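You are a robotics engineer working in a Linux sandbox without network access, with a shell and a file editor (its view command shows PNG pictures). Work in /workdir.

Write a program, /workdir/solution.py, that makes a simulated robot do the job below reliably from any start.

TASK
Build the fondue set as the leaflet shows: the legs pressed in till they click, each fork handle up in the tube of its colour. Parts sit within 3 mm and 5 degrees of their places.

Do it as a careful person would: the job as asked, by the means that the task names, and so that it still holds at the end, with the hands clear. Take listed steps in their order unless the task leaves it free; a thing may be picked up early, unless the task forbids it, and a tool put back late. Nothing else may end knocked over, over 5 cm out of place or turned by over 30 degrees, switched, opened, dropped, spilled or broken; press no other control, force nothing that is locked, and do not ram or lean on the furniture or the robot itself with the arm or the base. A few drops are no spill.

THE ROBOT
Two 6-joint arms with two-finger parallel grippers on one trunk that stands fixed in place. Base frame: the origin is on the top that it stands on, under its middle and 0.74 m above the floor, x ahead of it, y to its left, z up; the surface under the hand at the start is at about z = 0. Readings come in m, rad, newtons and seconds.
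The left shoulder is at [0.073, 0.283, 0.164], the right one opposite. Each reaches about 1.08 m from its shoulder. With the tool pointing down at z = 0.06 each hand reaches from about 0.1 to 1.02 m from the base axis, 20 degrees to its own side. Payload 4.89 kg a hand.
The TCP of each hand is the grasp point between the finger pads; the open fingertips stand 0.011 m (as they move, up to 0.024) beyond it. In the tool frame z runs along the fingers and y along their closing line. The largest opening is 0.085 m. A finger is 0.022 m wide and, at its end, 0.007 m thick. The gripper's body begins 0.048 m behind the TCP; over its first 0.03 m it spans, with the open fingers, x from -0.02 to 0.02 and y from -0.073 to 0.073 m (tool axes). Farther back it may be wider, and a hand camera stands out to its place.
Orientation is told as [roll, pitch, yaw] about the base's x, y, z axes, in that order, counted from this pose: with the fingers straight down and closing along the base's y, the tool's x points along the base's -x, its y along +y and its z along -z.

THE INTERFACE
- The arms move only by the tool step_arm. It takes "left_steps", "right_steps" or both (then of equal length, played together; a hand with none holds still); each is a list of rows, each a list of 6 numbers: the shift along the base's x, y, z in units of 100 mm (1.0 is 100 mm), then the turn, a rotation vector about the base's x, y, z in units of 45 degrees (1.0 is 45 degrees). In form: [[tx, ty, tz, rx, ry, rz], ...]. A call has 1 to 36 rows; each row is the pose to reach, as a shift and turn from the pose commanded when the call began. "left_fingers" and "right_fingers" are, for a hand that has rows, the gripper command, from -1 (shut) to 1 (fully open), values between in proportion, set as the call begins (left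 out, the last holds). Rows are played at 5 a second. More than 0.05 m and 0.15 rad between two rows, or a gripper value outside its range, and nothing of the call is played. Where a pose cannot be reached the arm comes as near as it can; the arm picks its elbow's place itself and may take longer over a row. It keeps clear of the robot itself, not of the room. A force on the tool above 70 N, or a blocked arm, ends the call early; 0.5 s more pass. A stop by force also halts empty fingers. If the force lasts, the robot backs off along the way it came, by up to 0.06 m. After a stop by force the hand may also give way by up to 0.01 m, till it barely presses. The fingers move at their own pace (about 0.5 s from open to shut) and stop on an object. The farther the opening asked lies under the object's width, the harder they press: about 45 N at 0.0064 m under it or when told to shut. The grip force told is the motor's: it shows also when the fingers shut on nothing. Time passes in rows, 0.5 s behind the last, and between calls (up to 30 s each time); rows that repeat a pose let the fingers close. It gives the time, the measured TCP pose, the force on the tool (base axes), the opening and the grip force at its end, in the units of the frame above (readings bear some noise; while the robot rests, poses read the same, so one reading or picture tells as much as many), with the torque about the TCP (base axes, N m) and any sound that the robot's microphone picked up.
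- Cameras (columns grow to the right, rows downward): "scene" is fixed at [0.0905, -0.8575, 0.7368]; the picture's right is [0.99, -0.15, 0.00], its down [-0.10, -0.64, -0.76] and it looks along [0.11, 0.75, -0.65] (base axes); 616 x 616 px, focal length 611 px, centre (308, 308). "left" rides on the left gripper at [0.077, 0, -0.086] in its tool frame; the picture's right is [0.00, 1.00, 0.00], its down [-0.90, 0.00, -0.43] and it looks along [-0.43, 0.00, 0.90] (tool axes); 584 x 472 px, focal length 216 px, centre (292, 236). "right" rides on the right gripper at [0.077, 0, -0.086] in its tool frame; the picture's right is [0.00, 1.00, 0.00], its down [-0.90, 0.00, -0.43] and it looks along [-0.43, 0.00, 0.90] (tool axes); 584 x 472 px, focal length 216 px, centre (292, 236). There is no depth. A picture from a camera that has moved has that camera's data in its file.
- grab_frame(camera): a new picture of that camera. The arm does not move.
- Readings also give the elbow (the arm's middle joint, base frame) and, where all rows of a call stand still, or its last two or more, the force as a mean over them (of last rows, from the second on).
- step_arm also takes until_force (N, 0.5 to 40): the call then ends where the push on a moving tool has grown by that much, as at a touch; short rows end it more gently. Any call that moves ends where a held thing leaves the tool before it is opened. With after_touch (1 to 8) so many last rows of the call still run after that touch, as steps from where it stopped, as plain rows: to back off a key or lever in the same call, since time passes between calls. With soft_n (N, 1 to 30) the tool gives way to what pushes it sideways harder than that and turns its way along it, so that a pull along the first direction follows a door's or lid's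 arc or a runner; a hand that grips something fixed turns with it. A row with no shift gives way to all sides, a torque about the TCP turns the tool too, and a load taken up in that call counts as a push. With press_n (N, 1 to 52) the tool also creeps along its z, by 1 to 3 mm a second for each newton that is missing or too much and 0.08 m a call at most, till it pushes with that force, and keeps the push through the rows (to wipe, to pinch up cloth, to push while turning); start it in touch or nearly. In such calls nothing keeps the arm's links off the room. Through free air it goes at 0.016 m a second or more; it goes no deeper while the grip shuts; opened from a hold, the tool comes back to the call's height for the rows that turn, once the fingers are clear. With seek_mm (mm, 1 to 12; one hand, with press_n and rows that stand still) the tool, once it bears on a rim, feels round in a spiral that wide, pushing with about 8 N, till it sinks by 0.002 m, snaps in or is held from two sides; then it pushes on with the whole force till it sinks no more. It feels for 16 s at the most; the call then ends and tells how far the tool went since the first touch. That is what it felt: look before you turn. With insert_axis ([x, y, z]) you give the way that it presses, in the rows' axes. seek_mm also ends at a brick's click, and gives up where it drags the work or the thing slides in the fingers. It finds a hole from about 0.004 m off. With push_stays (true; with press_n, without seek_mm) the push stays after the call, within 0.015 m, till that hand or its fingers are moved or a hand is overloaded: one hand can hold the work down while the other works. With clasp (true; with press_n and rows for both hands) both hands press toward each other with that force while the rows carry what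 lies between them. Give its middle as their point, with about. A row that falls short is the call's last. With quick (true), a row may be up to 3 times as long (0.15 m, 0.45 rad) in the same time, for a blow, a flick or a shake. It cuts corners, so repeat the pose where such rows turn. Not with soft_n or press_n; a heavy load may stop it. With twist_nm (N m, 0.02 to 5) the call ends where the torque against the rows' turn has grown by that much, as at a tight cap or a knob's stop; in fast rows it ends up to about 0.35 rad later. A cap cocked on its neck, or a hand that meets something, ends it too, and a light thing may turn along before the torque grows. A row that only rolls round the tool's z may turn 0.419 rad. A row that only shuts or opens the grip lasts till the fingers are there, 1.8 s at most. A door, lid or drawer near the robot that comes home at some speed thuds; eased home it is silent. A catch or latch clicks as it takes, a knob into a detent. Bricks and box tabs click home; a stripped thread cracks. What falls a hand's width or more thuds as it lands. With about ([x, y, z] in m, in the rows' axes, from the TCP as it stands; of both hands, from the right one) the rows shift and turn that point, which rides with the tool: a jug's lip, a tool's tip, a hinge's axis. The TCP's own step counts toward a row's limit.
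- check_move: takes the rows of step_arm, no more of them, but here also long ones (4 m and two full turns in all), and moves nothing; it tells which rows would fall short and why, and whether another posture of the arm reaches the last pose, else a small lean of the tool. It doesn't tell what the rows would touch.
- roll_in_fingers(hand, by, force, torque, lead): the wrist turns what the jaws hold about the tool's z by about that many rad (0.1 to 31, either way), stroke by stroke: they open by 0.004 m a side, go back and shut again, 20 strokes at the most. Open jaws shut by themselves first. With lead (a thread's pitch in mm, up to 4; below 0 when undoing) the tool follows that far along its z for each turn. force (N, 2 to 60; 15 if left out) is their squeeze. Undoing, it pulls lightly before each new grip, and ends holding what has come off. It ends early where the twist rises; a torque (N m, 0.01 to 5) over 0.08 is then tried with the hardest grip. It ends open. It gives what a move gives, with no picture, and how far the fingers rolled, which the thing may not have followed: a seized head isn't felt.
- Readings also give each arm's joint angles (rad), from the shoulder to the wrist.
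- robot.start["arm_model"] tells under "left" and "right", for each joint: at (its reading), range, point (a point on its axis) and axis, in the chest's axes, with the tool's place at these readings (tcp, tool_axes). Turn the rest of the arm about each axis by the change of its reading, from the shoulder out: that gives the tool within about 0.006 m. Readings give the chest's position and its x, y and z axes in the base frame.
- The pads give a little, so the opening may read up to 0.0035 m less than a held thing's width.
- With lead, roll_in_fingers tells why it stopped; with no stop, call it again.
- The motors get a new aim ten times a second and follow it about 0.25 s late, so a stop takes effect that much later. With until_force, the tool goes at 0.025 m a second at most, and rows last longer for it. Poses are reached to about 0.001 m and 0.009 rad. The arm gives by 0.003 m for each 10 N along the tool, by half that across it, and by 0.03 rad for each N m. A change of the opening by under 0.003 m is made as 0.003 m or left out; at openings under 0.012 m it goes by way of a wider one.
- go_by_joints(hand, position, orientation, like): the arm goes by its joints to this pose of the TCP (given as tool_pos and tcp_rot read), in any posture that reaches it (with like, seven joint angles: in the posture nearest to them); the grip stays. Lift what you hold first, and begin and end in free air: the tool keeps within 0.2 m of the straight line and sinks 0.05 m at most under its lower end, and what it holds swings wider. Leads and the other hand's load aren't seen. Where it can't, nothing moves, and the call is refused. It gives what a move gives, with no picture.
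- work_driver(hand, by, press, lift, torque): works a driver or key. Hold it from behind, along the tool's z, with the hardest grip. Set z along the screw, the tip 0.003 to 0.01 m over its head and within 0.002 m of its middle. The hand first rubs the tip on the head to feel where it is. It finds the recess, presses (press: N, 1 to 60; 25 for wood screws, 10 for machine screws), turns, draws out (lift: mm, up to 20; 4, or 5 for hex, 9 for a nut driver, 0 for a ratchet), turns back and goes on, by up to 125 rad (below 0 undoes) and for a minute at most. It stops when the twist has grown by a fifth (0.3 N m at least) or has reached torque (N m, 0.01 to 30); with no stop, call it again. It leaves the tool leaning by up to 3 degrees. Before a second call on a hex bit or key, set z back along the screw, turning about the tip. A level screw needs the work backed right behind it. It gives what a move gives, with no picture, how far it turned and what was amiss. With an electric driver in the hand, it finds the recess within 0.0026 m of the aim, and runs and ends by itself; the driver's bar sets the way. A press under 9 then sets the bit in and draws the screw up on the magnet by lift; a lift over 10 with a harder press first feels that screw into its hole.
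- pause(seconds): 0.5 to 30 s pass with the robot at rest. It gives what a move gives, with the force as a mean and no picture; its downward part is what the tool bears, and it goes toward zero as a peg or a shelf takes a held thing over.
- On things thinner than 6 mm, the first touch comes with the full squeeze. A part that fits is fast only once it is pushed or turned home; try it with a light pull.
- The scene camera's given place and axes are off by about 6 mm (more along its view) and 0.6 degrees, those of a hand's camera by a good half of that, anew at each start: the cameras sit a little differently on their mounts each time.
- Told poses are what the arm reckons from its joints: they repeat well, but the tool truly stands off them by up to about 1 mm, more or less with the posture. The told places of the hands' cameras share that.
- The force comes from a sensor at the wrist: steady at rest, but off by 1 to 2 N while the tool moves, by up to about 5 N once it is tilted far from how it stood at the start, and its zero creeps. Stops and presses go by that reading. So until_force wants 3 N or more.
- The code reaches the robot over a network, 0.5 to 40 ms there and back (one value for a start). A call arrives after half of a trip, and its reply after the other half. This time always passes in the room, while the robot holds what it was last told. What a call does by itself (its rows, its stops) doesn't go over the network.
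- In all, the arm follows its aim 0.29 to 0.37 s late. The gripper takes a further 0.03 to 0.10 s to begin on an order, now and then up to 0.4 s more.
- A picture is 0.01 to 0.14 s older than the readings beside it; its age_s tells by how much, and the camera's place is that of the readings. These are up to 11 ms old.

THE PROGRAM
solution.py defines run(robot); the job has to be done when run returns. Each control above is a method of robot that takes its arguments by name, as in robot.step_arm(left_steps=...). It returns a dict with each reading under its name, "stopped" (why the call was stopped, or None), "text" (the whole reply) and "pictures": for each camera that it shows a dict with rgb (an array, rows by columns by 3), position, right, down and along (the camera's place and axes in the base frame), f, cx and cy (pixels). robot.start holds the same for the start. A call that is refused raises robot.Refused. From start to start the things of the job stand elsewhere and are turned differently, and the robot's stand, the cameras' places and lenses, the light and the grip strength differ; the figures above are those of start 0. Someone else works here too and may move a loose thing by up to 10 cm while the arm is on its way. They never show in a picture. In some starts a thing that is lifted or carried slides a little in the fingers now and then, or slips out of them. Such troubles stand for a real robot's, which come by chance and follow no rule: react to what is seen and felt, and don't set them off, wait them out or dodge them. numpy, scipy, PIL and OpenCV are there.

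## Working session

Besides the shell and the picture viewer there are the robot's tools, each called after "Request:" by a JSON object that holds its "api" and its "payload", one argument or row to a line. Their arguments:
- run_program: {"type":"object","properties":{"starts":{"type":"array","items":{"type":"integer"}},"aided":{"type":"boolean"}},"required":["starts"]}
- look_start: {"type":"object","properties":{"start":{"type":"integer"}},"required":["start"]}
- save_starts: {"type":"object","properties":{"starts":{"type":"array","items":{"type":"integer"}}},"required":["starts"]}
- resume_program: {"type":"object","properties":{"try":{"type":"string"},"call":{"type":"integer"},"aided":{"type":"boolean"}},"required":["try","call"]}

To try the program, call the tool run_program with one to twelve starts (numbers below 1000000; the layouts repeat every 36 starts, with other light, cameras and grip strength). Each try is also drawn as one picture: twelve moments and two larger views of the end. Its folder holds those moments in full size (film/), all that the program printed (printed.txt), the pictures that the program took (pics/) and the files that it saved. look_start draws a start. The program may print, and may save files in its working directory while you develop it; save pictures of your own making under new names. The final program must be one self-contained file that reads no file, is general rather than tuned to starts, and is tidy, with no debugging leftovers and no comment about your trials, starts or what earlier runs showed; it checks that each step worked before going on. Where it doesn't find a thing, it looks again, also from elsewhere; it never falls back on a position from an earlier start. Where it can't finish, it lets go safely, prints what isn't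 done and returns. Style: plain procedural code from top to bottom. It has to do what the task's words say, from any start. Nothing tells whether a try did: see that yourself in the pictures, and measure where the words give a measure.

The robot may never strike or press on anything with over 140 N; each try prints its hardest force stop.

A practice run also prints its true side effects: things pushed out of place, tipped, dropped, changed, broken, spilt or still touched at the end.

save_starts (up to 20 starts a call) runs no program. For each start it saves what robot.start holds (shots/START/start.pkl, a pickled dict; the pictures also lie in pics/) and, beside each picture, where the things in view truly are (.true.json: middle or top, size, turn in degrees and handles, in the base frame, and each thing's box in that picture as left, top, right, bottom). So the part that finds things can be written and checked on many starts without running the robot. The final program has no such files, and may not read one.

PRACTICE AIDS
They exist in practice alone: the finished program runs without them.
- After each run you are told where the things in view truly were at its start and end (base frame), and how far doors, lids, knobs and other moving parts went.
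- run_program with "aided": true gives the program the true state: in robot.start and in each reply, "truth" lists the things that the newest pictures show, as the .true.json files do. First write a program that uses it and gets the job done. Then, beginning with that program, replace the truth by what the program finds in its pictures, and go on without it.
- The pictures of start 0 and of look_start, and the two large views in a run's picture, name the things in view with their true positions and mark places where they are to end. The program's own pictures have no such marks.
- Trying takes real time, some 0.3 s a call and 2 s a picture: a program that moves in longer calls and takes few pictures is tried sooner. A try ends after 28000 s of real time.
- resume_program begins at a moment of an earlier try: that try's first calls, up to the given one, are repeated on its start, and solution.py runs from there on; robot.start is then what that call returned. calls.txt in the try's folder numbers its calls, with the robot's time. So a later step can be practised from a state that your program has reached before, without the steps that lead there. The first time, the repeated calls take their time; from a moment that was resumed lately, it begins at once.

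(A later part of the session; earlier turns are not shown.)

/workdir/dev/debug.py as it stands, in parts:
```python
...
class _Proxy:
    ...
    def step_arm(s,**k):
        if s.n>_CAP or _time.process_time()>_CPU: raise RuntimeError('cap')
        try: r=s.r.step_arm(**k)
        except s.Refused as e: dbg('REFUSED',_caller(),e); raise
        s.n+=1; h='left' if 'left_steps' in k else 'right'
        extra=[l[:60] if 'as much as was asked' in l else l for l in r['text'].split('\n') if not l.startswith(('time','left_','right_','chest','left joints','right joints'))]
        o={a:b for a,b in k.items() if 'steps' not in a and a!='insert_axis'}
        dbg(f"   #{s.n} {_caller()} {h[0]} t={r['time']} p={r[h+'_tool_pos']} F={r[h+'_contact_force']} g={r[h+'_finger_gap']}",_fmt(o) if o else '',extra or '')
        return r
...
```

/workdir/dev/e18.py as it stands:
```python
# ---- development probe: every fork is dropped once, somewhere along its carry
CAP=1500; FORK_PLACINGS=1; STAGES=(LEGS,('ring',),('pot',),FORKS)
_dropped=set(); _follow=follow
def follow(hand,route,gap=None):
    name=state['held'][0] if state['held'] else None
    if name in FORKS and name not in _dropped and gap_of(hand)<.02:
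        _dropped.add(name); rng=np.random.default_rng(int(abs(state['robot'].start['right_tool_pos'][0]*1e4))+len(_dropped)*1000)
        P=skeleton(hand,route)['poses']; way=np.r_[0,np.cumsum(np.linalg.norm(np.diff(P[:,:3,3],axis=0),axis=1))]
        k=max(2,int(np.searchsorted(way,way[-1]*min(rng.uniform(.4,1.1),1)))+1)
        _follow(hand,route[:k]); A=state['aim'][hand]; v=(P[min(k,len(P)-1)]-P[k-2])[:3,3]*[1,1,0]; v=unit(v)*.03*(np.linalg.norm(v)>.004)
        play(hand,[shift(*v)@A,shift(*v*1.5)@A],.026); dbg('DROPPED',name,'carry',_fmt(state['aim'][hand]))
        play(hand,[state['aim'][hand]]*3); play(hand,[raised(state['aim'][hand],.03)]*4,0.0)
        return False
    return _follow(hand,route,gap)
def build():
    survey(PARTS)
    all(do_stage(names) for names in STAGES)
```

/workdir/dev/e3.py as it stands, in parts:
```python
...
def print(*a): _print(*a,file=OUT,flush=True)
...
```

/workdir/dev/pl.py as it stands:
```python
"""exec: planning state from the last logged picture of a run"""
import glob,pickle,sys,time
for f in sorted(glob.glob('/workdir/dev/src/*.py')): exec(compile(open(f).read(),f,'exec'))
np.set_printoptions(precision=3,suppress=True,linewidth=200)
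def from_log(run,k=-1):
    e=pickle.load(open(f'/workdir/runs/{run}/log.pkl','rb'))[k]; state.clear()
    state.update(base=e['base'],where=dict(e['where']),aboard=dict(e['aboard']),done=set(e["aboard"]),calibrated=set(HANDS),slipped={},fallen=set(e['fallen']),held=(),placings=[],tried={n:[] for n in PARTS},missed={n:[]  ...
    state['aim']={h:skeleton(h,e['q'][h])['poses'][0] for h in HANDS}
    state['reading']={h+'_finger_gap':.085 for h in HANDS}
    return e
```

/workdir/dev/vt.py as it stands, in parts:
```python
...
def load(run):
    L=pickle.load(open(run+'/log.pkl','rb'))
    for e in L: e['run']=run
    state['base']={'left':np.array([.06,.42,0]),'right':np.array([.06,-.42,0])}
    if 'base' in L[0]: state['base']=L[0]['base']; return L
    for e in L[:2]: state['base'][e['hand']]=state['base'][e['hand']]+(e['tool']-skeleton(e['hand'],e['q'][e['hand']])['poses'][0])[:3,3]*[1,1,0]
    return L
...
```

```bash
cd /workdir; python3 dev/s.py 36 | sed 's/.*|pot:/|pot:/; s/Not done.*//; s/cup.*caq//' | cut -c1-900; grep -n "above 70\|70 N\|over 70" runs/036_*/notes.txt | cut -c1-260
```

```text
|pot:l24 seek@188|blu:l12 thud DROPc@213 FAIL@200 S@220 r i0.83 nostop|yel:l12 thud DROPc@262 FAIL@249 S@269 r i0.83 nostop stopover|yel:l90 STOP@300 FAIL@297 nostop stopover FAIL@309 S@328 r nostop|yel:l62 err3.7,3.7@376 t nostop|yel:l nostop|red:l12 DROPc@403 FAIL@390 S@410 r i0 <2 i0 <2 i0 <2 nostop|red:l none@447 FAIL@446 S@450 r i0.02 i0 <2 i0.01 r i0.03 i0.00 i1.50 r i0.00 i0 <2 i0 <2 r i0 <2 i0 <3 i0.07 nostop|gre:l12 thud DROPc@582 FAIL@569 S@589 r i0 <2 i0 <2 i0 <2 i0 <2 i0 <2 i0 <2 r i0 <1 i0 <1 i0 <2 i0 <2 i0 <2 i0 <2 r i0.25 i0 <- i0 <- i0 <2 r i0 <2 i0 <2 i0 <- nostop S@735 r i0.14 i0 <2 i0 <2 Traceback (most recent call last):@772 
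    FINAL  1.4/0/y1 gre 390.5/90 blu 88.3/90 yel 5.1/3 red 4.5/3 tin 302.8/0 sto 1082.0/0 tub 1069.7/0 EXCEPTION RuntimeError('cap')
|pot:r|yel:l thud DROPc@211 FAIL@198 S@218 r i0.76 nostop|blu:l DROPc@257 FAIL@244 S@264 r STOP@283 i0.65 nostop nostop|gre:l12 thud DROPc@333 thud FAIL@320 S@340 r i0.74 nostop|gre:l62 nostop|red:l DROPc@408 FAIL@395 S@415 r nostop nostop S@451 r nostop S@468 r nostop 
    FINAL  1.4/0/y0 gre 4.3/3 blu 0.6/0 yel 109.7/90 red 4.2/3 
|pot:r|yel:l thud DROPc@212 FAIL@198 S@219 r|blu:l DROPc@270 FAIL@256 S@277 r i0.19 i0.17 i0.11|gre:l12 thud DROPc@339 FAIL@326 S@346 r|gre:l|red:l DROPc@394 FAIL@381 S@401 r err-2.3,3.0@424 
    FINAL  0.0/0/y1 gre 4.2/3 blu 5.5/3 yel 5.1/3 red 3.7/3 
|pot:r|red:l thud DROPc@213 thud FAIL@200 S@220 r i0.61|red:l46|gre:l12 thud DROPc@291 FAIL@277 S@298 r i0.67 stopover STOP@322 stopover|gre:l90 STOP@330 FAIL@327 S@345 r|gre:l54 err0.7,-2.8@367 none@370 FAIL@366 S@375 r i0.75|gre:l62 noboard@415 noboard@420 noboard@425 FAIL@401 S@436 r|gre:l54|blu:l12 DROPc@498 FAIL@485 S@505 r|blu:l|yel:l thud DROPc@554 FAIL@541 S@561 r 
    FINAL  2.2/0/y-1 gre 4.4/3 blu 4.4/3 yel 4.3/3 red 4.3/3 
|pot:r|red:l thud DROPc@216 thud FAIL@203 S@223 r i0.82 stopover|red:l90 STOP@253 FAIL@250 stopover FAIL@261 S@278 r|red:r46|blu:l DROPc@341 FAIL@328 S@348 r|gre:l thud DROPc@398 thud FAIL@385 S@405 r i0.73|gre:r46 err2.9,0.2@453|yel:l thud DROPc@472 FAIL@459 S@479 r i0.69|yel:l46 noboard@520 noboard@528 noboard@536 FAIL@504 S@544 r|yel:r 
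    FINAL  1.0/0/y0 gre 3.4/3 blu 5.3/4 yel 5.0/3 red 3.5/3 
|pot:r|yel:l thud DROPc@294 thud FAIL@281 S@301 r i0.82|yel:l54|gre:l thud DROPc@369 FAIL@356 S@376 r i0.11 i0.03 i0.23 i0.64 stopover|gre:l90 FAIL@424 S@442 r|gre:l46 short@466 FAIL@463|gre:l38|blu:l thud DROPc@516 thud FAIL@503 S@523 r i0.84|blu:l54 err-2.4,-2.8@572 t|blu:l|red:l thud DROPc@600 FAIL@586 S@607 r 
    FINAL  1.0/0/y-1 gre 4.6/3 blu 5.5/4 yel 3.6/3 red 2.2/1 
runs/036_start3/notes.txt:283:   #216 look_round:1431 r t=451.9 p=[0.4593, -0.1111, 0.1526] F=[0.1, -0.4, 4.6] g=0.0848 {right_fingers:1} ['stops so far: 1, the hardest at 70 N', 'stopped in row 16 (right hand): the force on the tool passed its limit at 70 N (
runs/036_start3/notes.txt:284:   #217 look_round:1431 r t=456.1 p=[0.4581, -0.1127, 0.2289] F=[0.2, -0.2, 0.3] g=0.0848 {right_fingers:1} ['stops so far: 1, the hardest at 70 N']
runs/036_start3/notes.txt:285:   #219 look_round:1431 r t=460.4 p=[0.4581, -0.1124, 0.2196] F=[0.0, 0.4, 0.7] g=0.0848 {right_fingers:1} ['stops so far: 1, the hardest at 70 N']
runs/036_start3/notes.txt:289:   #221 attempt:1808 r t=469.8 p=[0.4387, -0.4837, 0.3598] F=[0.2, 0.3, 1.0] g=0.0848  ['stops so far: 1, the hardest at 70 N']
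runs/036_start3/notes.txt:290:   #222 attempt:1808 l t=474.4 p=[0.4544, -0.1123, 0.2603] F=[0.2, 0.0, 0.5] g=0.0852 {left_fingers:1} ['stops so far: 1, the hardest at 70 N']
runs/036_start3/notes.txt:293:   #224 grip:1595 l t=476.1 p=[0.4546, -0.1121, 0.2503] F=[-0.1, 0.1, 0.6] g=0.042 {left_fingers:-0.01176} ['stops so far: 1, the hardest at 70 N']
runs/036_start3/notes.txt:294:   #225 grip:1596 l t=479.5 p=[0.4554, -0.112, 0.1905] F=[0.3, 0.0, 0.5] g=0.042 {until_force:8} ['stops so far: 1, the hardest at 70 N']
runs/036_start3/notes.txt:296:   #227 grip:1606 l t=481.6 p=[0.4555, -0.1121, 0.1907] F=[0.1, -0.6, 1.1] g=0.0128 {left_fingers:-1} ['stops so far: 1, the hardest at 70 N']
runs/036_start3/notes.txt:297:   #229 grip:1621 l t=483.0 p=[0.4555, -0.1121, 0.1907] F=[-0.1, -0.5, 1.3] g=0.0128  ['stops so far: 1, the hardest at 70 N']
runs/036_start3/notes.txt:299:   #230 lift_out:1631 l t=485.2 p=[0.4553, -0.1121, 0.2205] F=[0.3, 0.1, -0.1] g=0.0128 {until_force:6} ['stops so far: 1, the hardest at 70 N']
runs/036_start3/notes.txt:300:   #231 lift_out:1635 l t=486.7 p=[0.4552, -0.1122, 0.2607] F=[0.4, 0.0, 0.0] g=0.0128  ['stops so far: 1, the hardest at 70 N']
runs/036_start3/notes.txt:302:   #232 carry:1654 l t=488.8 p=[0.4563, -0.1206, 0.2809] F=[0.0, 0.1, 0.3] g=0.0128  ['stops so far: 1, the hardest at 70 N']
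runs/036_start3/notes.txt:305:   #234 put:1693 l t=491.0 p=[0.4578, -0.1219, 0.2511] F=[0.2, 0.1, 0.4] g=0.0128 {until_force:6} ['stops so far: 1, the hardest at 70 N']
runs/036_start3/notes.txt:308:   #236 put:1693 l t=492.3 p=[0.4571, -0.1213, 0.2512] F=[0.1, 0.0, 0.3] g=0.0128 {until_force:6} ['stops so far: 1, the hardest at 70 N']
runs/036_start3/notes.txt:309:   #237 lower:1662 l t=499.1 p=[0.4576, -0.1216, 0.1908] F=[0.1, -0.1, 0.9] g=0.0128 {until_force:5} ['stops so far: 1, the hardest at 70 N', 'stopped in row 32 (left hand): the force on the tool changed']
runs/036_start3/notes.txt:312:   #238 let_go:1554 l t=500.8 p=[0.4575, -0.1216, 0.1908] F=[0.1, -0.1, 0.3] g=0.0424 {left_fingers:-0.01176} ['stops so far: 1, the hardest at 70 N']
runs/036_start3/notes.txt:313:   #239 rise:497 l t=502.5 p=[0.4575, -0.1217, 0.2607] F=[0.3, -0.2, 0.1] g=0.0424  ['stops so far: 1, the hardest at 70 N']
runs/036_start3/notes.txt:319:   #241 attempt:1808 l t=512.2 p=[0.2719, 0.4557, 0.2513] F=[1.0, 0.2, 0.5] g=0.0852 {left_fingers:1} ['stops so far: 1, the hardest at 70 N']
runs/036_start3/notes.txt:322:   #243 grip:1595 l t=514.0 p=[0.2743, 0.4511, 0.2419] F=[0.6, 0.2, 0.9] g=0.0424 {left_fingers:-0.01176} ['stops so far: 1, the hardest at 70 N']
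runs/036_start3/notes.txt:323:   #244 grip:1596 l t=517.6 p=[0.2755, 0.4515, 0.1814] F=[0.5, 0.3, 0.7] g=0.0424 {until_force:8} ['stops so far: 1, the hardest at 70 N']
runs/036_start3/notes.txt:325:   #246 grip:1606 l t=519.7 p=[0.2756, 0.4515, 0.1813] F=[0.7, 0.2, 1.2] g=0.0128 {left_fingers:-1} ['stops so far: 1, the hardest at 70 N']
runs/036_start3/notes.txt:326:   #248 grip:1621 l t=521.1 p=[0.2756, 0.4515, 0.1813] F=[0.5, 0.3, 1.2] g=0.0128  ['stops so far: 1, the hardest at 70 N']
runs/036_start3/notes.txt:328:   #249 lift_out:1631 l t=523.4 p=[0.2754, 0.4515, 0.2113] F=[0.5, -0.1, 0.3] g=0.0128 {until_force:6} ['stops so far: 1, the hardest at 70 N']
runs/036_start3/notes.txt:329:   #250 lift_out:1635 l t=524.8 p=[0.2755, 0.4513, 0.2518] F=[0.5, -0.3, 0.3] g=0.0128  ['stops so far: 1, the hardest at 70 N']
runs/036_start3/notes.txt:331:   #252 carry:1654 l t=528.0 p=[0.3157, 0.1175, 0.2793] F=[0.2, 0.3, 0.6] g=0.0128  ['stops so far: 1, the hardest at 70 N']
runs/036_start3/notes.txt:332:   #253 carry:1654 l t=529.1 p=[0.2955, 0.0774, 0.2796] F=[0.3, 0.0, 0.4] g=0.0264 {left_fingers:-0.3882} ['heard: thud', 'stops so far: 1, the hardest at 70 N']
runs/036_start3/notes.txt:334:   #254 carry:1654 l t=530.4 p=[0.2956, 0.0777, 0.2795] F=[0.3, 0.1, 0.5] g=0.0264  ['heard: thud', 'stops so far: 1, the hardest at 70 N']
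runs/036_start3/notes.txt:335:   #255 carry:1654 l t=531.8 p=[0.2957, 0.0775, 0.3095] F=[0.3, -0.2, 0.5] g=0.0 {left_fingers:-1} ['stops so far: 1, the hardest at 70 N']
runs/036_start3/notes.txt:336:   #256 let_go:1554 l t=533.5 p=[0.2957, 0.0775, 0.3094] F=[0.3, -0.2, 0.2] g=0.042 {left_fingers:-0.01176} ['stops so far: 1, the hardest at 70 N']
runs/036_start3/notes.txt:337:   #257 rise:497 l t=535.1 p=[0.2955, 0.0776, 0.3794] F=[0.4, -0.4, 0.4] g=0.042  ['stops so far: 1, the hardest at 70 N']
runs/036_start3/notes.txt:341:   #258 draw_back:1479 l t=536.6 p=[0.2254, 0.1364, 0.3604] F=[0.5, -0.2, 0.8] g=0.0852 {left_fingers:1} ['stops so far: 1, the hardest at 70 N']
runs/036_start3/notes.txt:342:   #259 draw_back:1479 r t=537.9 p=[0.3865, -0.4534, 0.36] F=[-0.6, 0.1, 1.0] g=0.0848 {right_fingers:1} ['stops so far: 1, the hardest at 70 N']
runs/036_start3/notes.txt:343:   #260 look_round:1431 l t=541.8 p=[0.2256, 0.1364, 0.36] F=[0.6, -0.4, 0.2] g=0.0852 {left_fingers:1} ['stops so far: 1, the hardest at 70 N']
runs/036_start3/notes.txt:344:   #262 look_round:1431 l t=546.0 p=[0.2257, 0.1363, 0.3594] F=[0.4, -0.3, 0.5] g=0.0852 {left_fingers:1} ['stops so far: 1, the hardest at 70 N']
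runs/036_start3/notes.txt:345:   #264 look_round:1431 l t=550.2 p=[0.2255, 0.1362, 0.3597] F=[0.4, -0.1, 0.5] g=0.0852 {left_fingers:1} ['stops so far: 1, the hardest at 70 N']
runs/036_start3/notes.txt:346:   #266 look_round:1431 r t=552.1 p=[0.3868, -0.4535, 0.3599] F=[1.0, -0.2, 0.4] g=0.0848 {right_fingers:1} ['stops so far: 1, the hardest at 70 N']
runs/036_start3/notes.txt:347:   #268 look_round:1431 r t=556.3 p=[0.3869, -0.4533, 0.3598] F=[0.0, 0.8, 0.9] g=0.0848 {right_fingers:1} ['stops so far: 1, the hardest at 70 N']
runs/036_start3/notes.txt:348:   #270 look_round:1431 r t=560.5 p=[0.387, -0.4533, 0.3602] F=[0.8, 0.0, 0.4] g=0.0848 {right_fingers:1} ['stops so far: 1, the hardest at 70 N']
runs/036_start3/notes.txt:358:   #272 look_round:1431 l t=583.0 p=[0.4326, 0.1846, 0.1302] F=[0.2, 0.0, 0.6] g=0.0852 {left_fingers:1} ['stops so far: 1, the hardest at 70 N']
runs/036_start3/notes.txt:359:   #274 look_round:1431 l t=587.5 p=[0.4317, 0.1843, 0.1995] F=[0.3, -0.2, 0.4] g=0.0852 {left_fingers:1} ['stops so far: 1, the hardest at 70 N']
runs/036_start3/notes.txt:360:   #276 look_round:1431 l t=592.0 p=[0.4329, 0.1846, 0.1301] F=[0.3, -0.1, 0.7] g=0.0852 {left_fingers:1} ['stops so far: 1, the hardest at 70 N']
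runs/036_start3/notes.txt:364:   #278 attempt:1808 l t=601.9 p=[0.4385, 0.1798, 0.24] F=[0.0, 0.0, 0.5] g=0.0852 {left_fingers:1} ['stops so far: 1, the hardest at 70 N']
runs/036_start3/notes.txt:365:   #279 attempt:1808 l t=605.4 p=[0.4468, 0.1741, 0.0989] F=[0.5, -0.3, 1.0] g=0.0852 {left_fingers:1} ['stops so far: 1, the hardest at 70 N']
runs/036_start3/notes.txt:368:   #281 grip:1595 l t=606.4 p=[0.447, 0.1742, 0.0885] F=[0.5, -0.2, 1.5] g=0.022 {left_fingers:-0.4824} ['stops so far: 1, the hardest at 70 N']
runs/036_start3/notes.txt:369:   #282 grip:1596 l t=609.9 p=[0.4469, 0.1741, 0.0291] F=[0.4, -0.4, 1.4] g=0.022 {until_force:8} ['stops so far: 1, the hardest at 70 N']
runs/036_start3/notes.txt:371:   #284 grip:1606 l t=611.7 p=[0.4469, 0.1741, 0.0292] F=[0.3, -0.5, 1.1] g=0.0128 {left_fingers:-1} ['stops so far: 1, the hardest at 70 N']
runs/036_start3/notes.txt:372:   #286 grip:1621 l t=613.1 p=[0.4469, 0.1741, 0.0292] F=[0.1, -0.4, 1.2] g=0.0128  ['stops so far: 1, the hardest at 70 N']
runs/036_start3/notes.txt:374:   #287 lift_out:1631 l t=615.4 p=[0.447, 0.1742, 0.0588] F=[0.4, -0.1, 0.5] g=0.0128 {until_force:6} ['stops so far: 1, the hardest at 70 N']
runs/036_start3/notes.txt:375:   #288 lift_out:1635 l t=616.9 p=[0.447, 0.1741, 0.0994] F=[0.4, -0.7, 0.3] g=0.0128  ['stops so far: 1, the hardest at 70 N']
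runs/036_start3/notes.txt:377:   #289 carry:1654 l t=621.4 p=[0.2524, 0.0626, 0.2713] F=[1.0, 0.2, -1.0] g=0.0128  ['stops so far: 1, the hardest at 70 N']
runs/036_start3/notes.txt:380:   #291 put:1693 l t=623.6 p=[0.2528, 0.0619, 0.241] F=[0.6, -0.2, 0.0] g=0.0128 {until_force:6} ['stops so far: 1, the hardest at 70 N']
runs/036_start3/notes.txt:383:   #293 put:1693 l t=624.9 p=[0.2536, 0.0628, 0.2409] F=[0.6, -0.3, -0.4] g=0.0128 {until_force:6} ['stops so far: 1, the hardest at 70 N']
runs/036_start3/notes.txt:384:   #294 lower:1662 l t=631.7 p=[0.2532, 0.0631, 0.1821] F=[0.6, -0.2, 0.2] g=0.0128 {until_force:5} ['stops so far: 1, the hardest at 70 N', 'stopped in row 31 (left hand): the force on the tool changed']
runs/036_start3/notes.txt:387:   #295 let_go:1554 l t=633.7 p=[0.2531, 0.0632, 0.1821] F=[0.5, -0.2, -0.1] g=0.0424 {left_fingers:-0.01176} ['stops so far: 1, the hardest at 70 N']
runs/036_start3/notes.txt:388:   #296 rise:497 l t=635.4 p=[0.2529, 0.0625, 0.2523] F=[0.8, -0.2, -0.7] g=0.0424  ['stops so far: 1, the hardest at 70 N']
runs/036_start3/notes.txt:394:   #298 attempt:1808 l t=645.3 p=[0.4164, 0.3634, 0.2518] F=[0.7, -0.4, 0.4] g=0.0852 {left_fingers:1} ['stops so far: 1, the hardest at 70 N']
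runs/036_start3/notes.txt:397:   #300 grip:1595 l t=647.0 p=[0.4171, 0.3665, 0.2424] F=[0.7, -0.3, 0.6] g=0.042 {left_fingers:-0.01176} ['stops so far: 1, the hardest at 70 N']
runs/036_start3/notes.txt:398:   #301 grip:1596 l t=650.7 p=[0.4168, 0.3669, 0.1817] F=[0.6, -0.1, 0.5] g=0.042 {until_force:8} ['stops so far: 1, the hardest at 70 N']
runs/036_start3/notes.txt:400:   #303 grip:1606 l t=652.7 p=[0.4168, 0.367, 0.1819] F=[0.4, 0.0, 1.4] g=0.0128 {left_fingers:-1} ['stops so far: 1, the hardest at 70 N']
runs/036_start3/notes.txt:401:   #305 grip:1621 l t=654.1 p=[0.4168, 0.367, 0.1819] F=[0.5, 0.1, 1.1] g=0.0128  ['stops so far: 1, the hardest at 70 N']
runs/036_start3/notes.txt:403:   #306 lift_out:1631 l t=656.4 p=[0.4168, 0.3669, 0.2119] F=[0.2, 0.1, -0.4] g=0.0128 {until_force:6} ['stops so far: 1, the hardest at 70 N']
runs/036_start3/notes.txt:404:   #307 lift_out:1635 l t=657.8 p=[0.4169, 0.3668, 0.2519] F=[0.4, -0.2, 0.0] g=0.0128  ['stops so far: 1, the hardest at 70 N']
runs/036_start3/notes.txt:406:   #309 carry:1654 l t=662.7 p=[0.2501, -0.0883, 0.2799] F=[0.4, -0.1, 0.2] g=0.0128  ['stops so far: 1, the hardest at 70 N']
runs/036_start3/notes.txt:407:   #310 carry:1654 l t=663.9 p=[0.2502, -0.0882, 0.2799] F=[0.4, -0.1, 0.4] g=0.0264 {left_fingers:-0.3882} ['stops so far: 1, the hardest at 70 N']
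runs/036_start3/notes.txt:409:   #311 carry:1654 l t=665.2 p=[0.2503, -0.0882, 0.2799] F=[0.5, -0.2, 0.5] g=0.0264  ['stops so far: 1, the hardest at 70 N']
runs/036_start3/notes.txt:410:   #312 carry:1654 l t=666.6 p=[0.2501, -0.0881, 0.31] F=[0.1, -0.4, 0.0] g=0.0 {left_fingers:-1} ['stops so far: 1, the hardest at 70 N']
runs/036_start3/notes.txt:411:   #313 let_go:1554 l t=668.3 p=[0.2501, -0.0881, 0.31] F=[0.0, -0.2, 0.0] g=0.0424 {left_fingers:-0.01176} ['stops so far: 1, the hardest at 70 N']
runs/036_start3/notes.txt:412:   #314 rise:497 l t=670.0 p=[0.2502, -0.0882, 0.3795] F=[0.4, -0.1, 0.2] g=0.0424  ['stops so far: 1, the hardest at 70 N']
runs/036_start3/notes.txt:416:   #315 draw_back:1479 l t=672.3 p=[0.203, 0.1239, 0.3597] F=[0.3, -0.3, 0.9] g=0.0852 {left_fingers:1} ['stops so far: 1, the hardest at 70 N']
runs/036_start3/notes.txt:417:   #316 draw_back:1479 r t=673.3 p=[0.3869, -0.4533, 0.3602] F=[0.1, -0.3, 0.2] g=0.0848 {right_fingers:1} ['stops so far: 1, the hardest at 70 N']
runs/036_start3/notes.txt:418:   #317 look_round:1431 l t=677.4 p=[0.2035, 0.1243, 0.3601] F=[0.3, -0.3, 0.3] g=0.0852 {left_fingers:1} ['stops so far: 1, the hardest at 70 N']
runs/036_start3/notes.txt:419:   #319 look_round:1431 l t=681.6 p=[0.2038, 0.1246, 0.3606] F=[0.3, 0.0, 0.3] g=0.0852 {left_fingers:1} ['stops so far: 1, the hardest at 70 N']
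< truncated lines 86-173 >
...686.7 p=[0.5516, 0.2151, 0.1176] F=[-0.8, 0.7, 0.2] g=0.0127  ['stops so far: 1, the hardest at 70 N']
runs/036_start7/notes.txt:430:   #336 lower:1662 l t=693.8 p=[0.5516, 0.215, 0.0277] F=[-0.3, 0.5, 0.2] g=0.0127 {until_force:5} ['stops so far: 1, the hardest at 70 N', 'stopped in row 33 (left hand): the force on the tool changed']
runs/036_start7/notes.txt:432:   #337 let_go:1554 l t=695.4 p=[0.5516, 0.215, 0.0277] F=[-0.6, 0.7, 0.2] g=0.0425 {left_fingers:-0.01176} ['stops so far: 1, the hardest at 70 N']
runs/036_start7/notes.txt:433:   #338 rise:497 l t=697.1 p=[0.5515, 0.215, 0.098] F=[-0.1, 1.0, 0.2] g=0.0425  ['stops so far: 1, the hardest at 70 N']
runs/036_start7/notes.txt:437:   #339 draw_back:1479 l t=700.3 p=[0.3408, 0.2501, 0.3594] F=[-0.6, 1.5, 0.9] g=0.0853 {left_fingers:1} ['stops so far: 1, the hardest at 70 N']
runs/036_start7/notes.txt:438:   #340 draw_back:1479 r t=701.5 p=[0.3845, -0.3685, 0.3597] F=[-0.2, 0.4, 0.9] g=0.0849 {right_fingers:1} ['stops so far: 1, the hardest at 70 N']
runs/036_start7/notes.txt:439:   #341 look_round:1431 l t=705.4 p=[0.3418, 0.2503, 0.3595] F=[-0.3, 1.1, 0.6] g=0.0853 {left_fingers:1} ['stops so far: 1, the hardest at 70 N']
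runs/036_start7/notes.txt:440:   #343 look_round:1431 l t=709.5 p=[0.3417, 0.2502, 0.3599] F=[-0.8, 1.2, 1.2] g=0.0853 {left_fingers:1} ['stops so far: 1, the hardest at 70 N']
runs/036_start7/notes.txt:441:   #345 look_round:1431 l t=713.7 p=[0.3416, 0.25, 0.3595] F=[-1.1, 2.1, 0.3] g=0.0853 {left_fingers:1} ['stops so far: 1, the hardest at 70 N']
runs/036_start7/notes.txt:442:   #347 look_round:1431 r t=715.5 p=[0.3845, -0.3685, 0.3596] F=[-0.1, 0.1, 1.1] g=0.0849 {right_fingers:1} ['stops so far: 1, the hardest at 70 N']
runs/036_start7/notes.txt:443:   #349 look_round:1431 r t=719.8 p=[0.3845, -0.3686, 0.3602] F=[-0.1, 0.3, 0.4] g=0.0849 {right_fingers:1} ['stops so far: 1, the hardest at 70 N']
runs/036_start7/notes.txt:444:   #351 look_round:1431 r t=723.9 p=[0.3846, -0.3687, 0.3599] F=[-0.2, -0.4, 1.4] g=0.0849 {right_fingers:1} ['stops so far: 1, the hardest at 70 N']
runs/036_start7/notes.txt:454:   #353 attempt:1808 l t=728.2 p=[0.4378, 0.2284, 0.3607] F=[-1.4, 1.3, 0.2] g=0.0853 {left_fingers:1} ['stops so far: 1, the hardest at 70 N']
runs/036_start7/notes.txt:455:   #354 attempt:1808 l t=731.8 p=[0.4947, 0.2165, 0.098] F=[-0.2, 1.2, 0.5] g=0.0853 {left_fingers:1} ['stops so far: 1, the hardest at 70 N']
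runs/036_start7/notes.txt:458:   #356 grip:1595 l t=733.4 p=[0.4948, 0.2164, 0.0882] F=[0.1, 0.4, -0.2] g=0.0223 {left_fingers:-0.4824} ['stops so far: 1, the hardest at 70 N']
runs/036_start7/notes.txt:459:   #357 grip:1596 l t=737.0 p=[0.4948, 0.2167, 0.0279] F=[-0.4, 0.7, 0.3] g=0.0223 {until_force:8} ['stops so far: 1, the hardest at 70 N']
runs/036_start7/notes.txt:461:   #359 grip:1606 l t=738.8 p=[0.4949, 0.2167, 0.028] F=[-0.5, 0.7, 0.0] g=0.0127 {left_fingers:-1} ['stops so far: 1, the hardest at 70 N']
runs/036_start7/notes.txt:462:   #361 grip:1621 l t=740.2 p=[0.4949, 0.2167, 0.028] F=[-0.5, 1.0, 0.6] g=0.0127  ['stops so far: 1, the hardest at 70 N']
runs/036_start7/notes.txt:464:   #362 lift_out:1631 l t=742.4 p=[0.4949, 0.2168, 0.0582] F=[-0.3, 0.6, -0.3] g=0.0127 {until_force:6} ['stops so far: 1, the hardest at 70 N']
runs/036_start7/notes.txt:465:   #363 lift_out:1635 l t=743.8 p=[0.4946, 0.2167, 0.0979] F=[0.0, 1.1, -0.1] g=0.0127  ['stops so far: 1, the hardest at 70 N']
runs/036_start7/notes.txt:467:   #364 carry:1654 l t=746.9 p=[0.5004, 0.0765, 0.3249] F=[0.5, 0.5, 0.0] g=0.0127  ['stops so far: 1, the hardest at 70 N']
runs/036_start7/notes.txt:468:   #365 carry:1654 l t=750.0 p=[0.4133, -0.14, 0.2345] F=[0.7, 2.0, 0.0] g=0.0127  ['stops so far: 1, the hardest at 70 N']
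runs/036_start7/notes.txt:471:   #367 put:1693 l t=752.1 p=[0.4126, -0.1406, 0.205] F=[0.9, 1.7, 0.1] g=0.0127 {until_force:6} ['stops so far: 1, the hardest at 70 N']
runs/036_start7/notes.txt:474:   #369 put:1693 l t=753.4 p=[0.4133, -0.1398, 0.2048] F=[0.8, 2.1, 1.1] g=0.0127 {until_force:6} ['stops so far: 1, the hardest at 70 N']
runs/036_start7/notes.txt:475:   #370 lower:1662 l t=760.3 p=[0.4128, -0.1404, 0.1437] F=[1.5, 1.7, 0.5] g=0.0127 {until_force:5} ['stops so far: 1, the hardest at 70 N', 'stopped in row 32 (left hand): the force on the tool changed']
runs/036_start7/notes.txt:478:   #371 let_go:1554 l t=762.0 p=[0.4128, -0.1404, 0.1436] F=[1.2, 2.3, -0.3] g=0.0425 {left_fingers:-0.01176} ['stops so far: 1, the hardest at 70 N']
runs/036_start7/notes.txt:479:   #372 rise:497 l t=763.6 p=[0.4125, -0.1403, 0.2136] F=[0.8, 2.0, -0.5] g=0.0425  ['stops so far: 1, the hardest at 70 N']
runs/036_start7/notes.txt:484:   #374 attempt:1808 l t=768.6 p=[0.2801, 0.4122, 0.2514] F=[-1.0, 1.5, 1.7] g=0.0853 {left_fingers:1} ['stops so far: 1, the hardest at 70 N']
runs/036_start7/notes.txt:487:   #376 grip:1595 l t=770.1 p=[0.2815, 0.4058, 0.2418] F=[-1.0, 1.6, 1.1] g=0.0418 {left_fingers:-0.01176} ['stops so far: 1, the hardest at 70 N']
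runs/036_start7/notes.txt:488:   #377 grip:1596 l t=773.8 p=[0.2816, 0.4061, 0.1819] F=[-1.1, 1.2, 1.0] g=0.0418 {until_force:8} ['stops so far: 1, the hardest at 70 N']
runs/036_start7/notes.txt:490:   #379 grip:1606 l t=776.0 p=[0.2816, 0.4061, 0.1821] F=[-1.1, 1.3, 1.6] g=0.0127 {left_fingers:-1} ['stops so far: 1, the hardest at 70 N']
runs/036_start7/notes.txt:491:   #381 grip:1621 l t=777.4 p=[0.2816, 0.406, 0.1821] F=[-0.9, 1.2, 1.6] g=0.0127  ['stops so far: 1, the hardest at 70 N']
runs/036_start7/notes.txt:493:   #382 lift_out:1631 l t=779.6 p=[0.282, 0.4069, 0.2117] F=[-1.1, 1.6, 0.3] g=0.0127 {until_force:6} ['stops so far: 1, the hardest at 70 N']
runs/036_start7/notes.txt:494:   #383 lift_out:1635 l t=781.0 p=[0.2816, 0.4059, 0.2518] F=[-0.2, 2.1, 0.0] g=0.0127  ['stops so far: 1, the hardest at 70 N']
runs/036_start7/notes.txt:496:   #385 carry:1654 l t=785.7 p=[0.2697, 0.0674, 0.2801] F=[-0.7, 0.3, 0.8] g=0.0127  ['stops so far: 1, the hardest at 70 N']
runs/036_start7/notes.txt:497:   #386 carry:1654 l t=786.9 p=[0.2697, 0.0675, 0.2801] F=[-0.6, 0.7, 0.9] g=0.0264 {left_fingers:-0.3882} ['stops so far: 1, the hardest at 70 N']
runs/036_start7/notes.txt:499:   #387 carry:1654 l t=788.1 p=[0.2697, 0.0675, 0.2801] F=[-0.6, 0.7, 0.9] g=0.0264  ['stops so far: 1, the hardest at 70 N']
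runs/036_start7/notes.txt:500:   #388 carry:1654 l t=789.6 p=[0.2695, 0.0677, 0.31] F=[0.1, 1.3, 0.2] g=0.0 {left_fingers:-1} ['stops so far: 1, the hardest at 70 N']
runs/036_start7/notes.txt:501:   #389 let_go:1554 l t=791.2 p=[0.2695, 0.0677, 0.3099] F=[0.2, 0.7, 0.2] g=0.0425 {left_fingers:-0.01176} ['stops so far: 1, the hardest at 70 N']
runs/036_start7/notes.txt:502:   #390 rise:497 l t=792.8 p=[0.2699, 0.0677, 0.3805] F=[-0.7, 1.2, 0.8] g=0.0425  ['stops so far: 1, the hardest at 70 N']
runs/036_start7/notes.txt:506:   #391 draw_back:1479 l t=794.2 p=[0.2031, 0.1243, 0.3599] F=[-0.7, 1.3, 1.2] g=0.0853 {left_fingers:1} ['stops so far: 1, the hardest at 70 N']
runs/036_start7/notes.txt:507:   #392 draw_back:1479 r t=795.3 p=[0.3846, -0.3686, 0.3599] F=[-0.2, -0.2, 0.7] g=0.0849 {right_fingers:1} ['stops so far: 1, the hardest at 70 N']
runs/036_start7/notes.txt:508:   #393 look_round:1431 l t=799.1 p=[0.2034, 0.1237, 0.3598] F=[-0.5, 1.7, 1.1] g=0.0853 {left_fingers:1} ['stops so far: 1, the hardest at 70 N']
runs/036_start7/notes.txt:509:   #395 look_round:1431 l t=803.3 p=[0.2035, 0.1243, 0.3598] F=[-1.2, 1.4, 0.6] g=0.0853 {left_fingers:1} ['stops so far: 1, the hardest at 70 N']
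runs/036_start7/notes.txt:510:   #397 look_round:1431 l t=807.5 p=[0.2034, 0.1244, 0.3601] F=[-0.6, 1.4, 0.9] g=0.0853 {left_fingers:1} ['stops so far: 1, the hardest at 70 N']
runs/036_start7/notes.txt:511:   #399 look_round:1431 r t=808.7 p=[0.3846, -0.3686, 0.3599] F=[-0.2, -0.2, 0.5] g=0.0849 {right_fingers:1} ['stops so far: 1, the hardest at 70 N']
runs/036_start7/notes.txt:512:   #401 look_round:1431 r t=812.9 p=[0.3846, -0.3685, 0.3598] F=[0.4, 0.4, 1.0] g=0.0849 {right_fingers:1} ['stops so far: 1, the hardest at 70 N']
runs/036_start7/notes.txt:513:   #403 look_round:1431 r t=817.1 p=[0.3844, -0.369, 0.3602] F=[-0.5, 0.2, 1.0] g=0.0849 {right_fingers:1} ['stops so far: 1, the hardest at 70 N']
runs/036_start7/notes.txt:521:   #405 attempt:1808 l t=820.3 p=[0.2424, 0.0909, 0.3602] F=[-1.0, 1.6, 0.7] g=0.0853 {left_fingers:1} ['stops so far: 1, the hardest at 70 N']
runs/036_start7/notes.txt:522:   #406 attempt:1808 l t=823.1 p=[0.2698, 0.067, 0.2603] F=[-0.3, 1.8, 0.7] g=0.0853 {left_fingers:1} ['stops so far: 1, the hardest at 70 N']
runs/036_start7/notes.txt:528:   #408 grip:1595 l t=824.8 p=[0.2709, 0.0662, 0.2502] F=[-0.7, 1.5, 1.0] g=0.0425 {left_fingers:-0.01176} ['stops so far: 1, the hardest at 70 N']
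runs/036_start7/notes.txt:529:   #409 grip:1596 l t=828.5 p=[0.2712, 0.066, 0.1909] F=[-0.8, 1.6, 0.9] g=0.0425 {until_force:8} ['stops so far: 1, the hardest at 70 N']
runs/036_start7/notes.txt:531:   #411 grip:1606 l t=830.5 p=[0.271, 0.066, 0.1899] F=[-0.7, 1.5, 1.7] g=0.0127 {left_fingers:-1} ['stops so far: 1, the hardest at 70 N']
runs/036_start7/notes.txt:532:   #413 grip:1621 l t=832.6 p=[0.266, 0.074, 0.1896] F=[-1.2, 0.3, 0.9] g=0.0127  ['stops so far: 1, the hardest at 70 N']
runs/036_start7/notes.txt:534:   #414 let_go:1554 l t=834.3 p=[0.266, 0.074, 0.1896] F=[-1.2, 1.1, 0.8] g=0.0425 {left_fingers:-0.01176} ['stops so far: 1, the hardest at 70 N']
runs/036_start7/notes.txt:535:   #415 rise:497 l t=835.9 p=[0.2661, 0.0744, 0.2595] F=[-1.3, 1.3, 0.3] g=0.0425  ['stops so far: 1, the hardest at 70 N']
runs/036_start7/notes.txt:540:   #417 attempt:1808 l t=840.0 p=[0.3314, 0.3801, 0.2522] F=[-0.6, 1.0, 0.2] g=0.0853 {left_fingers:1} ['stops so far: 1, the hardest at 70 N']
runs/036_start7/notes.txt:543:   #419 grip:1595 l t=841.6 p=[0.3335, 0.3895, 0.2424] F=[-1.2, 0.7, 1.1] g=0.0418 {left_fingers:-0.01176} ['stops so far: 1, the hardest at 70 N']
runs/036_start7/notes.txt:544:   #420 grip:1596 l t=845.2 p=[0.3339, 0.3897, 0.182] F=[-0.9, 1.9, 0.7] g=0.0418 {until_force:8} ['stops so far: 1, the hardest at 70 N']
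runs/036_start7/notes.txt:546:   #422 grip:1606 l t=847.2 p=[0.3339, 0.3896, 0.1822] F=[-0.9, 1.2, 1.7] g=0.0127 {left_fingers:-1} ['stops so far: 1, the hardest at 70 N']
runs/036_start7/notes.txt:547:   #424 grip:1621 l t=848.6 p=[0.3339, 0.3896, 0.1822] F=[-0.7, 1.4, 1.3] g=0.0127  ['stops so far: 1, the hardest at 70 N']
runs/036_start7/notes.txt:549:   #425 lift_out:1631 l t=850.8 p=[0.3336, 0.3897, 0.2121] F=[-0.9, 0.9, 0.3] g=0.0127 {until_force:6} ['stops so far: 1, the hardest at 70 N']
runs/036_start7/notes.txt:550:   #426 lift_out:1635 l t=852.2 p=[0.3343, 0.3888, 0.2521] F=[-0.9, 1.5, 0.3] g=0.0127  ['stops so far: 1, the hardest at 70 N']
runs/036_start7/notes.txt:552:   #428 carry:1654 l t=857.1 p=[0.2302, -0.0723, 0.28] F=[-1.2, 1.5, 0.8] g=0.0127  ['stops so far: 1, the hardest at 70 N']
runs/036_start7/notes.txt:553:   #429 carry:1654 l t=858.3 p=[0.2302, -0.0723, 0.28] F=[-1.3, 1.5, 1.2] g=0.0264 {left_fingers:-0.3882} ['heard: thud', 'stops so far: 1, the hardest at 70 N']
runs/036_start7/notes.txt:555:   #430 carry:1654 l t=859.5 p=[0.2302, -0.0723, 0.28] F=[-1.4, 1.4, 1.1] g=0.0264  ['stops so far: 1, the hardest at 70 N']
runs/036_start7/notes.txt:556:   #431 carry:1654 l t=861.0 p=[0.2302, -0.0716, 0.31] F=[-0.6, 1.5, 0.3] g=0.0 {left_fingers:-1} ['stops so far: 1, the hardest at 70 N']
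runs/036_start7/notes.txt:557:   #432 let_go:1554 l t=862.6 p=[0.2302, -0.0716, 0.31] F=[-0.4, 1.3, 0.2] g=0.0418 {left_fingers:-0.01176} ['stops so far: 1, the hardest at 70 N']
runs/036_start7/notes.txt:558:   #433 rise:497 l t=864.2 p=[0.2308, -0.0723, 0.3803] F=[-1.5, 1.5, 0.7] g=0.0418  ['stops so far: 1, the hardest at 70 N']
runs/036_start7/notes.txt:562:   #434 draw_back:1479 l t=866.5 p=[0.2032, 0.1243, 0.3602] F=[-1.3, 1.1, 0.9] g=0.0849 {left_fingers:1} ['stops so far: 1, the hardest at 70 N']
runs/036_start7/notes.txt:563:   #435 draw_back:1479 r t=867.5 p=[0.3844, -0.3688, 0.3602] F=[-0.6, 0.4, 1.1] g=0.0849 {right_fingers:1} ['stops so far: 1, the hardest at 70 N']
runs/036_start7/notes.txt:564:   #436 look_round:1431 l t=871.3 p=[0.2032, 0.1239, 0.3599] F=[-0.7, 1.1, 1.6] g=0.0849 {left_fingers:1} ['stops so far: 1, the hardest at 70 N']
runs/036_start7/notes.txt:565:   #438 look_round:1431 l t=875.5 p=[0.2032, 0.124, 0.3597] F=[-1.3, 1.1, 1.1] g=0.0849 {left_fingers:1} ['stops so far: 1, the hardest at 70 N']
runs/036_start7/notes.txt:566:   #440 look_round:1431 l t=879.7 p=[0.2027, 0.1243, 0.3598] F=[-1.4, 1.3, 1.2] g=0.0849 {left_fingers:1} ['stops so far: 1, the hardest at 70 N']
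runs/036_start7/notes.txt:567:   #442 look_round:1431 r t=880.9 p=[0.385, -0.368, 0.3602] F=[0.0, 0.1, 1.2] g=0.0849 {right_fingers:1} ['stops so far: 1, the hardest at 70 N']
runs/036_start7/notes.txt:568:   #444 look_round:1431 r t=885.2 p=[0.3843, -0.3677, 0.3601] F=[-0.5, 0.4, 0.5] g=0.0849 {right_fingers:1} ['stops so far: 1, the hardest at 70 N']
runs/036_start7/notes.txt:569:   #446 look_round:1431 r t=889.4 p=[0.3843, -0.3679, 0.3598] F=[-0.6, 1.0, 1.0] g=0.0849 {right_fingers:1} ['stops so far: 1, the hardest at 70 N']
runs/036_start7/notes.txt:576:   #448 attempt:1808 l t=892.8 p=[0.2301, 0.0167, 0.3597] F=[-0.9, 1.8, 0.7] g=0.0849 {left_fingers:1} ['stops so far: 1, the hardest at 70 N']
runs/036_start7/notes.txt:577:   #449 attempt:1808 l t=895.8 p=[0.2301, -0.0724, 0.2602] F=[-0.7, 1.4, 0.4] g=0.0849 {left_fingers:1} ['stops so far: 1, the hardest at 70 N']
runs/036_start7/notes.txt:583:   #451 grip:1595 l t=897.5 p=[0.2311, -0.0731, 0.2504] F=[-0.7, 1.5, 1.3] g=0.0415 {left_fingers:-0.01176} ['stops so far: 1, the hardest at 70 N']
runs/036_start7/notes.txt:584:   #452 grip:1596 l t=901.1 p=[0.2316, -0.0726, 0.1904] F=[-0.7, 1.1, 1.0] g=0.0415 {until_force:8} ['stops so far: 1, the hardest at 70 N']
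runs/036_start7/notes.txt:586:   #454 grip:1606 l t=903.0 p=[0.2316, -0.0726, 0.1906] F=[-1.1, 1.5, 1.7] g=0.0127 {left_fingers:-1} ['stops so far: 1, the hardest at 70 N']
runs/036_start7/notes.txt:587:   #456 grip:1621 l t=904.5 p=[0.232, -0.0757, 0.1906] F=[-1.0, 1.3, 1.1] g=0.0127  ['stops so far: 1, the hardest at 70 N']
runs/036_start7/notes.txt:589:   #457 let_go:1554 l t=906.1 p=[0.232, -0.0758, 0.1906] F=[-0.5, 1.3, 1.4] g=0.0425 {left_fingers:-0.01176} ['stops so far: 1, the hardest at 70 N']
runs/036_start7/notes.txt:590:   #458 rise:497 l t=907.8 p=[0.2318, -0.0753, 0.2605] F=[-0.5, 0.7, 0.6] g=0.0425  ['stops so far: 1, the hardest at 70 N']
runs/036_start7/notes.txt:595:   #460 draw_back:1479 l t=910.4 p=[0.2027, 0.1244, 0.3601] F=[-1.1, 1.0, 1.2] g=0.0853 {left_fingers:1} ['stops so far: 1, the hardest at 70 N']
runs/036_start7/notes.txt:596:   #461 draw_back:1479 r t=911.5 p=[0.3843, -0.3677, 0.3598] F=[-0.5, 0.5, 0.3] g=0.0849 {right_fingers:1} ['stops so far: 1, the hardest at 70 N']
```

```bash
cd /workdir; sed -i "s/not l.startswith(('time',/not l.startswith(('stops so far','time',/" dev/debug.py; sed -i "s/'stops so far: [^']*',\? \?//; s/ \[\]$//" runs/036_*/notes.txt; sed -n '283p' runs/036_start3/notes.txt | cut -c1-330; sed -n '320,322p' runs/036_start7/notes.txt | cut -c1-330; cat > /tmp/a.py <<'EOF'
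exec(open('/workdir/dev/pl.py').read())
for run,call in (('036_start3',216),('036_start7',0)):
    L=pickle.load(open(f'/workdir/runs/{run}/log.pkl','rb'))
    if not call: call=int(open(f'/workdir/runs/{run}/notes.txt').readlines()[321].split()[0][1:])
    k=max(i for i,e in enumerate(L) if e['call']<call); e=L[k]
    print(run,k,call,{n:P[:3,3] for n,P in e['where'].items() if n in('leaflet','board') or 'fork' in n and 'rack' not in n},[ (t['name'],t['centre'],t['tilt']) for t in L[k+1]['truth'] if 'fork' in t['name'] or 'leaf' in t['name']])
EOF
python3 /tmp/a.py
```

```text
   #216 look_round:1431 r t=451.9 p=[0.4593, -0.1111, 0.1526] F=[0.1, -0.4, 4.6] g=0.0848 {right_fingers:1} ['stopped in row 16 (right hand): the force on the tool passed its limit at 70 N (the readings are from after the stop); the commanded pose is now the measured one']
<<< survey  -> None  (20.7s)
  choose_stopover [green fork] -> [[left <-19.2 0.0 152.0 y180.0 l90.0> [None arr]] <394.6 144.6 6.5 y45.0 l90.0>]  
   #248 attempt:1808 l t=500.7 p=[0.6149, 0.225, 0.1191] F=[-0.8, 1.2, 0.7] g=0.0853 {left_fingers:1} ['stopped in row 18 (left hand): the force on the tool passed its limit at 70 N (the readings are from after the stop); the commanded pose is now the measured one']
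036_start3 64 216 {'board': array([ 0.364, -0.033,  0.   ]), 'red fork': array([0.416, 0.364, 0.008]), 'green fork': array([0.272, 0.456, 0.008]), 'leaflet': array([0.533, 0.   , 0.   ]), 'yellow fork': array([0.509, 0.218, 0.007])} [('green dipping fork', [0.275, 0.451, 0.101], 0), ('blue dipping fork', [0.456, -0.116, 0.109], 3), ('yellow dipping fork', [0.517, 0.125, 0.007], 90), ('red dipping fork', [0.417, 0.367, 0.101], 0), ('leaflet', [0.627, -0.056, 0.133], 0)]
036_start7 73 248 {'board': array([ 0.351, -0.031,  0.   ]), 'blue fork': array([0.28 , 0.412, 0.008]), 'yellow fork': array([0.332, 0.38 , 0.008]), 'leaflet': array([0.512, 0.   , 0.   ]), 'red fork': array([0.472, 0.009, 0.016])} [('green dipping fork', [0.559, 0.202, 0.007], 90), ('blue dipping fork', [0.282, 0.406, 0.101], 0), ('yellow dipping fork', [0.335, 0.389, 0.101], 0), ('red dipping fork', [0.471, 0.003, 0.109], 3), ('leaflet', [0.658, -0.045, 0.133], 0), ('fork rack', [0.309, 0.397, 0.016], 0)]
```

```bash
cd /workdir
grep -n "fallen\|inspected\|DROPPED\|>>> install\|find_things" runs/036_start1/notes.txt | sed -n '12,44p' | cut -c1-175
```

```text
249:>>> install [yellow fork left <0.0 0.0 173.7 y135.0 l168.0> None]
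262:DROPPED yellow fork carry <155.7 -23.7 279.9 y106.3 l168.2>
286:  find_things [[v58 v59 v60 v61 v62 v63]] -> [yellow fork]  
287:  fallen yellow fork [[0.7526 <226.8 -33.6 8.8 y-169.7 l89.6>] [0.6063 <208.5 -6.5 70.5 y22.2 l116.2>] [0.5003 <206.9 -35.2 13.6 y10.2 l92.3>]] ERR 1.6 -0.2 2.4 tilt 90 (1
292:  inspected yellow fork [0.8326 <226.1 -33.6 7.7 y-169.9 l89.5>] ERR 0.9 -0.0 1.5 tilt 90
297:>>> install [yellow fork left <-19.2 0.0 61.0 y180.0 l90.0> <390.0 -22.5 6.5 y90.0 l90.0>]
309:>>> install [yellow fork left <-19.2 0.0 19.0 y180.0 l90.0> <320.0 -22.5 6.5 y90.0 l90.0>]
345:  find_things [[v72 v73 v74 v75 v76 v77]] -> []  
351:>>> install [yellow fork left <-21.5 0.0 134.6 y180.0 l118.0> None]
382:>>> install [yellow fork left <0.0 0.0 174.2 y-0.0 l180.0> None]
390:>>> install [red fork left <0.0 0.0 173.7 y-150.0 l168.0> None]
403:DROPPED red fork carry <172.1 -330.3 279.8 y108.0 l169.7>
426:  find_things [[v89 v90 v91 v92 v93 v94]] -> [red fork]  (3.4s)
427:  fallen red fork [[0.5419 <211.5 -272.6 9.8 y120.4 l4.0>] [0.5192 <218.8 -220.7 20.7 y89.9 l25.4>] [0.5158 <230.1 -133.9 152.2 y-97.4 l82.9>]] ERR 1.5 -3.8 -7.0 tilt 4 (1
431:  inspected red fork [0 <214.5 -261.2 11.0 y120.7 l8.3>] ERR -1.3 -3.0 -6.4 tilt 4
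435:  inspected red fork [0 <227.2 -213.2 17.1 y89.9 l22.2>] ERR 15.6 92.8 -6.3 tilt 4
439:  inspected red fork [0 <230.1 -133.9 152.2 y-97.4 l82.9>] ERR 4.7 46.2 54.6 tilt 4
446:>>> install [red fork left <0.0 0.0 174.2 y120.0 l180.0> None]
466:  find_things [[v103 v104 v105 v106 v107 v108]] -> [red fork]  (4.2s)
467:  fallen red fork [[0.5459 <123.1 -64.3 218.6 y90.0 l132.4>] [0.4649 <214.8 -266.9 22.9 y0.0 l3.3>] [0.449 <237.6 -86.3 143.8 y90.1 l111.6>]] ERR -100.7 139.5 47.1 tilt 4 
472:  inspected red fork [0.02189 <127.8 -60.6 206.5 y94.9 l118.0>] ERR -103.6 131.1 54.0 tilt 4
477:  inspected red fork [0 <223.2 -275.2 23.8 y0.4 l7.0>] ERR 6.4 6.0 6.6 tilt 4
481:  inspected red fork [0.01193 <204.8 -360.2 36.4 y90.2 l68.8>] ERR 3.0 -3.5 -39.2 tilt 4
495:  find_things [[v103 v104 v105 v106 v107 v108 v116 v117 v118 v119 v120 v121]] -> [red fork]  (6.5s)
496:  fallen red fork [[0.4459 <123.1 -64.3 218.6 y90.0 l132.4>] [0.3933 <203.7 -352.7 -5.4 y89.1 l22.0>] [0.3697 <211.0 -304.4 -2.6 y90.0 l4.9>]] ERR -100.7 139.5 47.1 tilt 4
500:  inspected red fork [0.03051 <127.7 -54.4 203.6 y98.5 l112.6>] ERR -104.6 133.6 59.0 tilt 4
505:  inspected red fork [0.001051 <204.1 -367.5 1.4 y89.3 l26.5>] ERR -7.1 -57.4 -24.8 tilt 4
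509:  inspected red fork [1.501e-05 <202.6 -312.7 -1.6 y90.1 l8.3>] ERR -7.3 -31.0 -19.0 tilt 4
523:  find_things [[v103 v104 v105 v106 v107 v108 v116 v117 v118 v119 v120 v121]] -> [red fork]  
524:  fallen red fork [[0.4338 <198.9 -387.8 52.1 y95.4 l80.0>] [0.361 <208.3 -312.5 14.0 y60.2 l11.4>] [0.3404 <216.0 -266.6 21.0 y-120.2 l2.4>]] ERR -3.6 -28.5 -40.9 tilt 3 
528:  inspected red fork [0.007761 <196.4 -387.5 51.8 y97.1 l81.2>] ERR -2.3 -28.6 -43.1 tilt 3
532:  inspected red fork [0 <219.7 -309.3 13.6 y60.6 l10.5>] ERR 0.3 -24.0 -4.5 tilt 3
536:  inspected red fork [0 <204.5 -269.6 21.5 y-120.1 l5.2>] ERR -5.2 5.0 4.7 tilt 3
```

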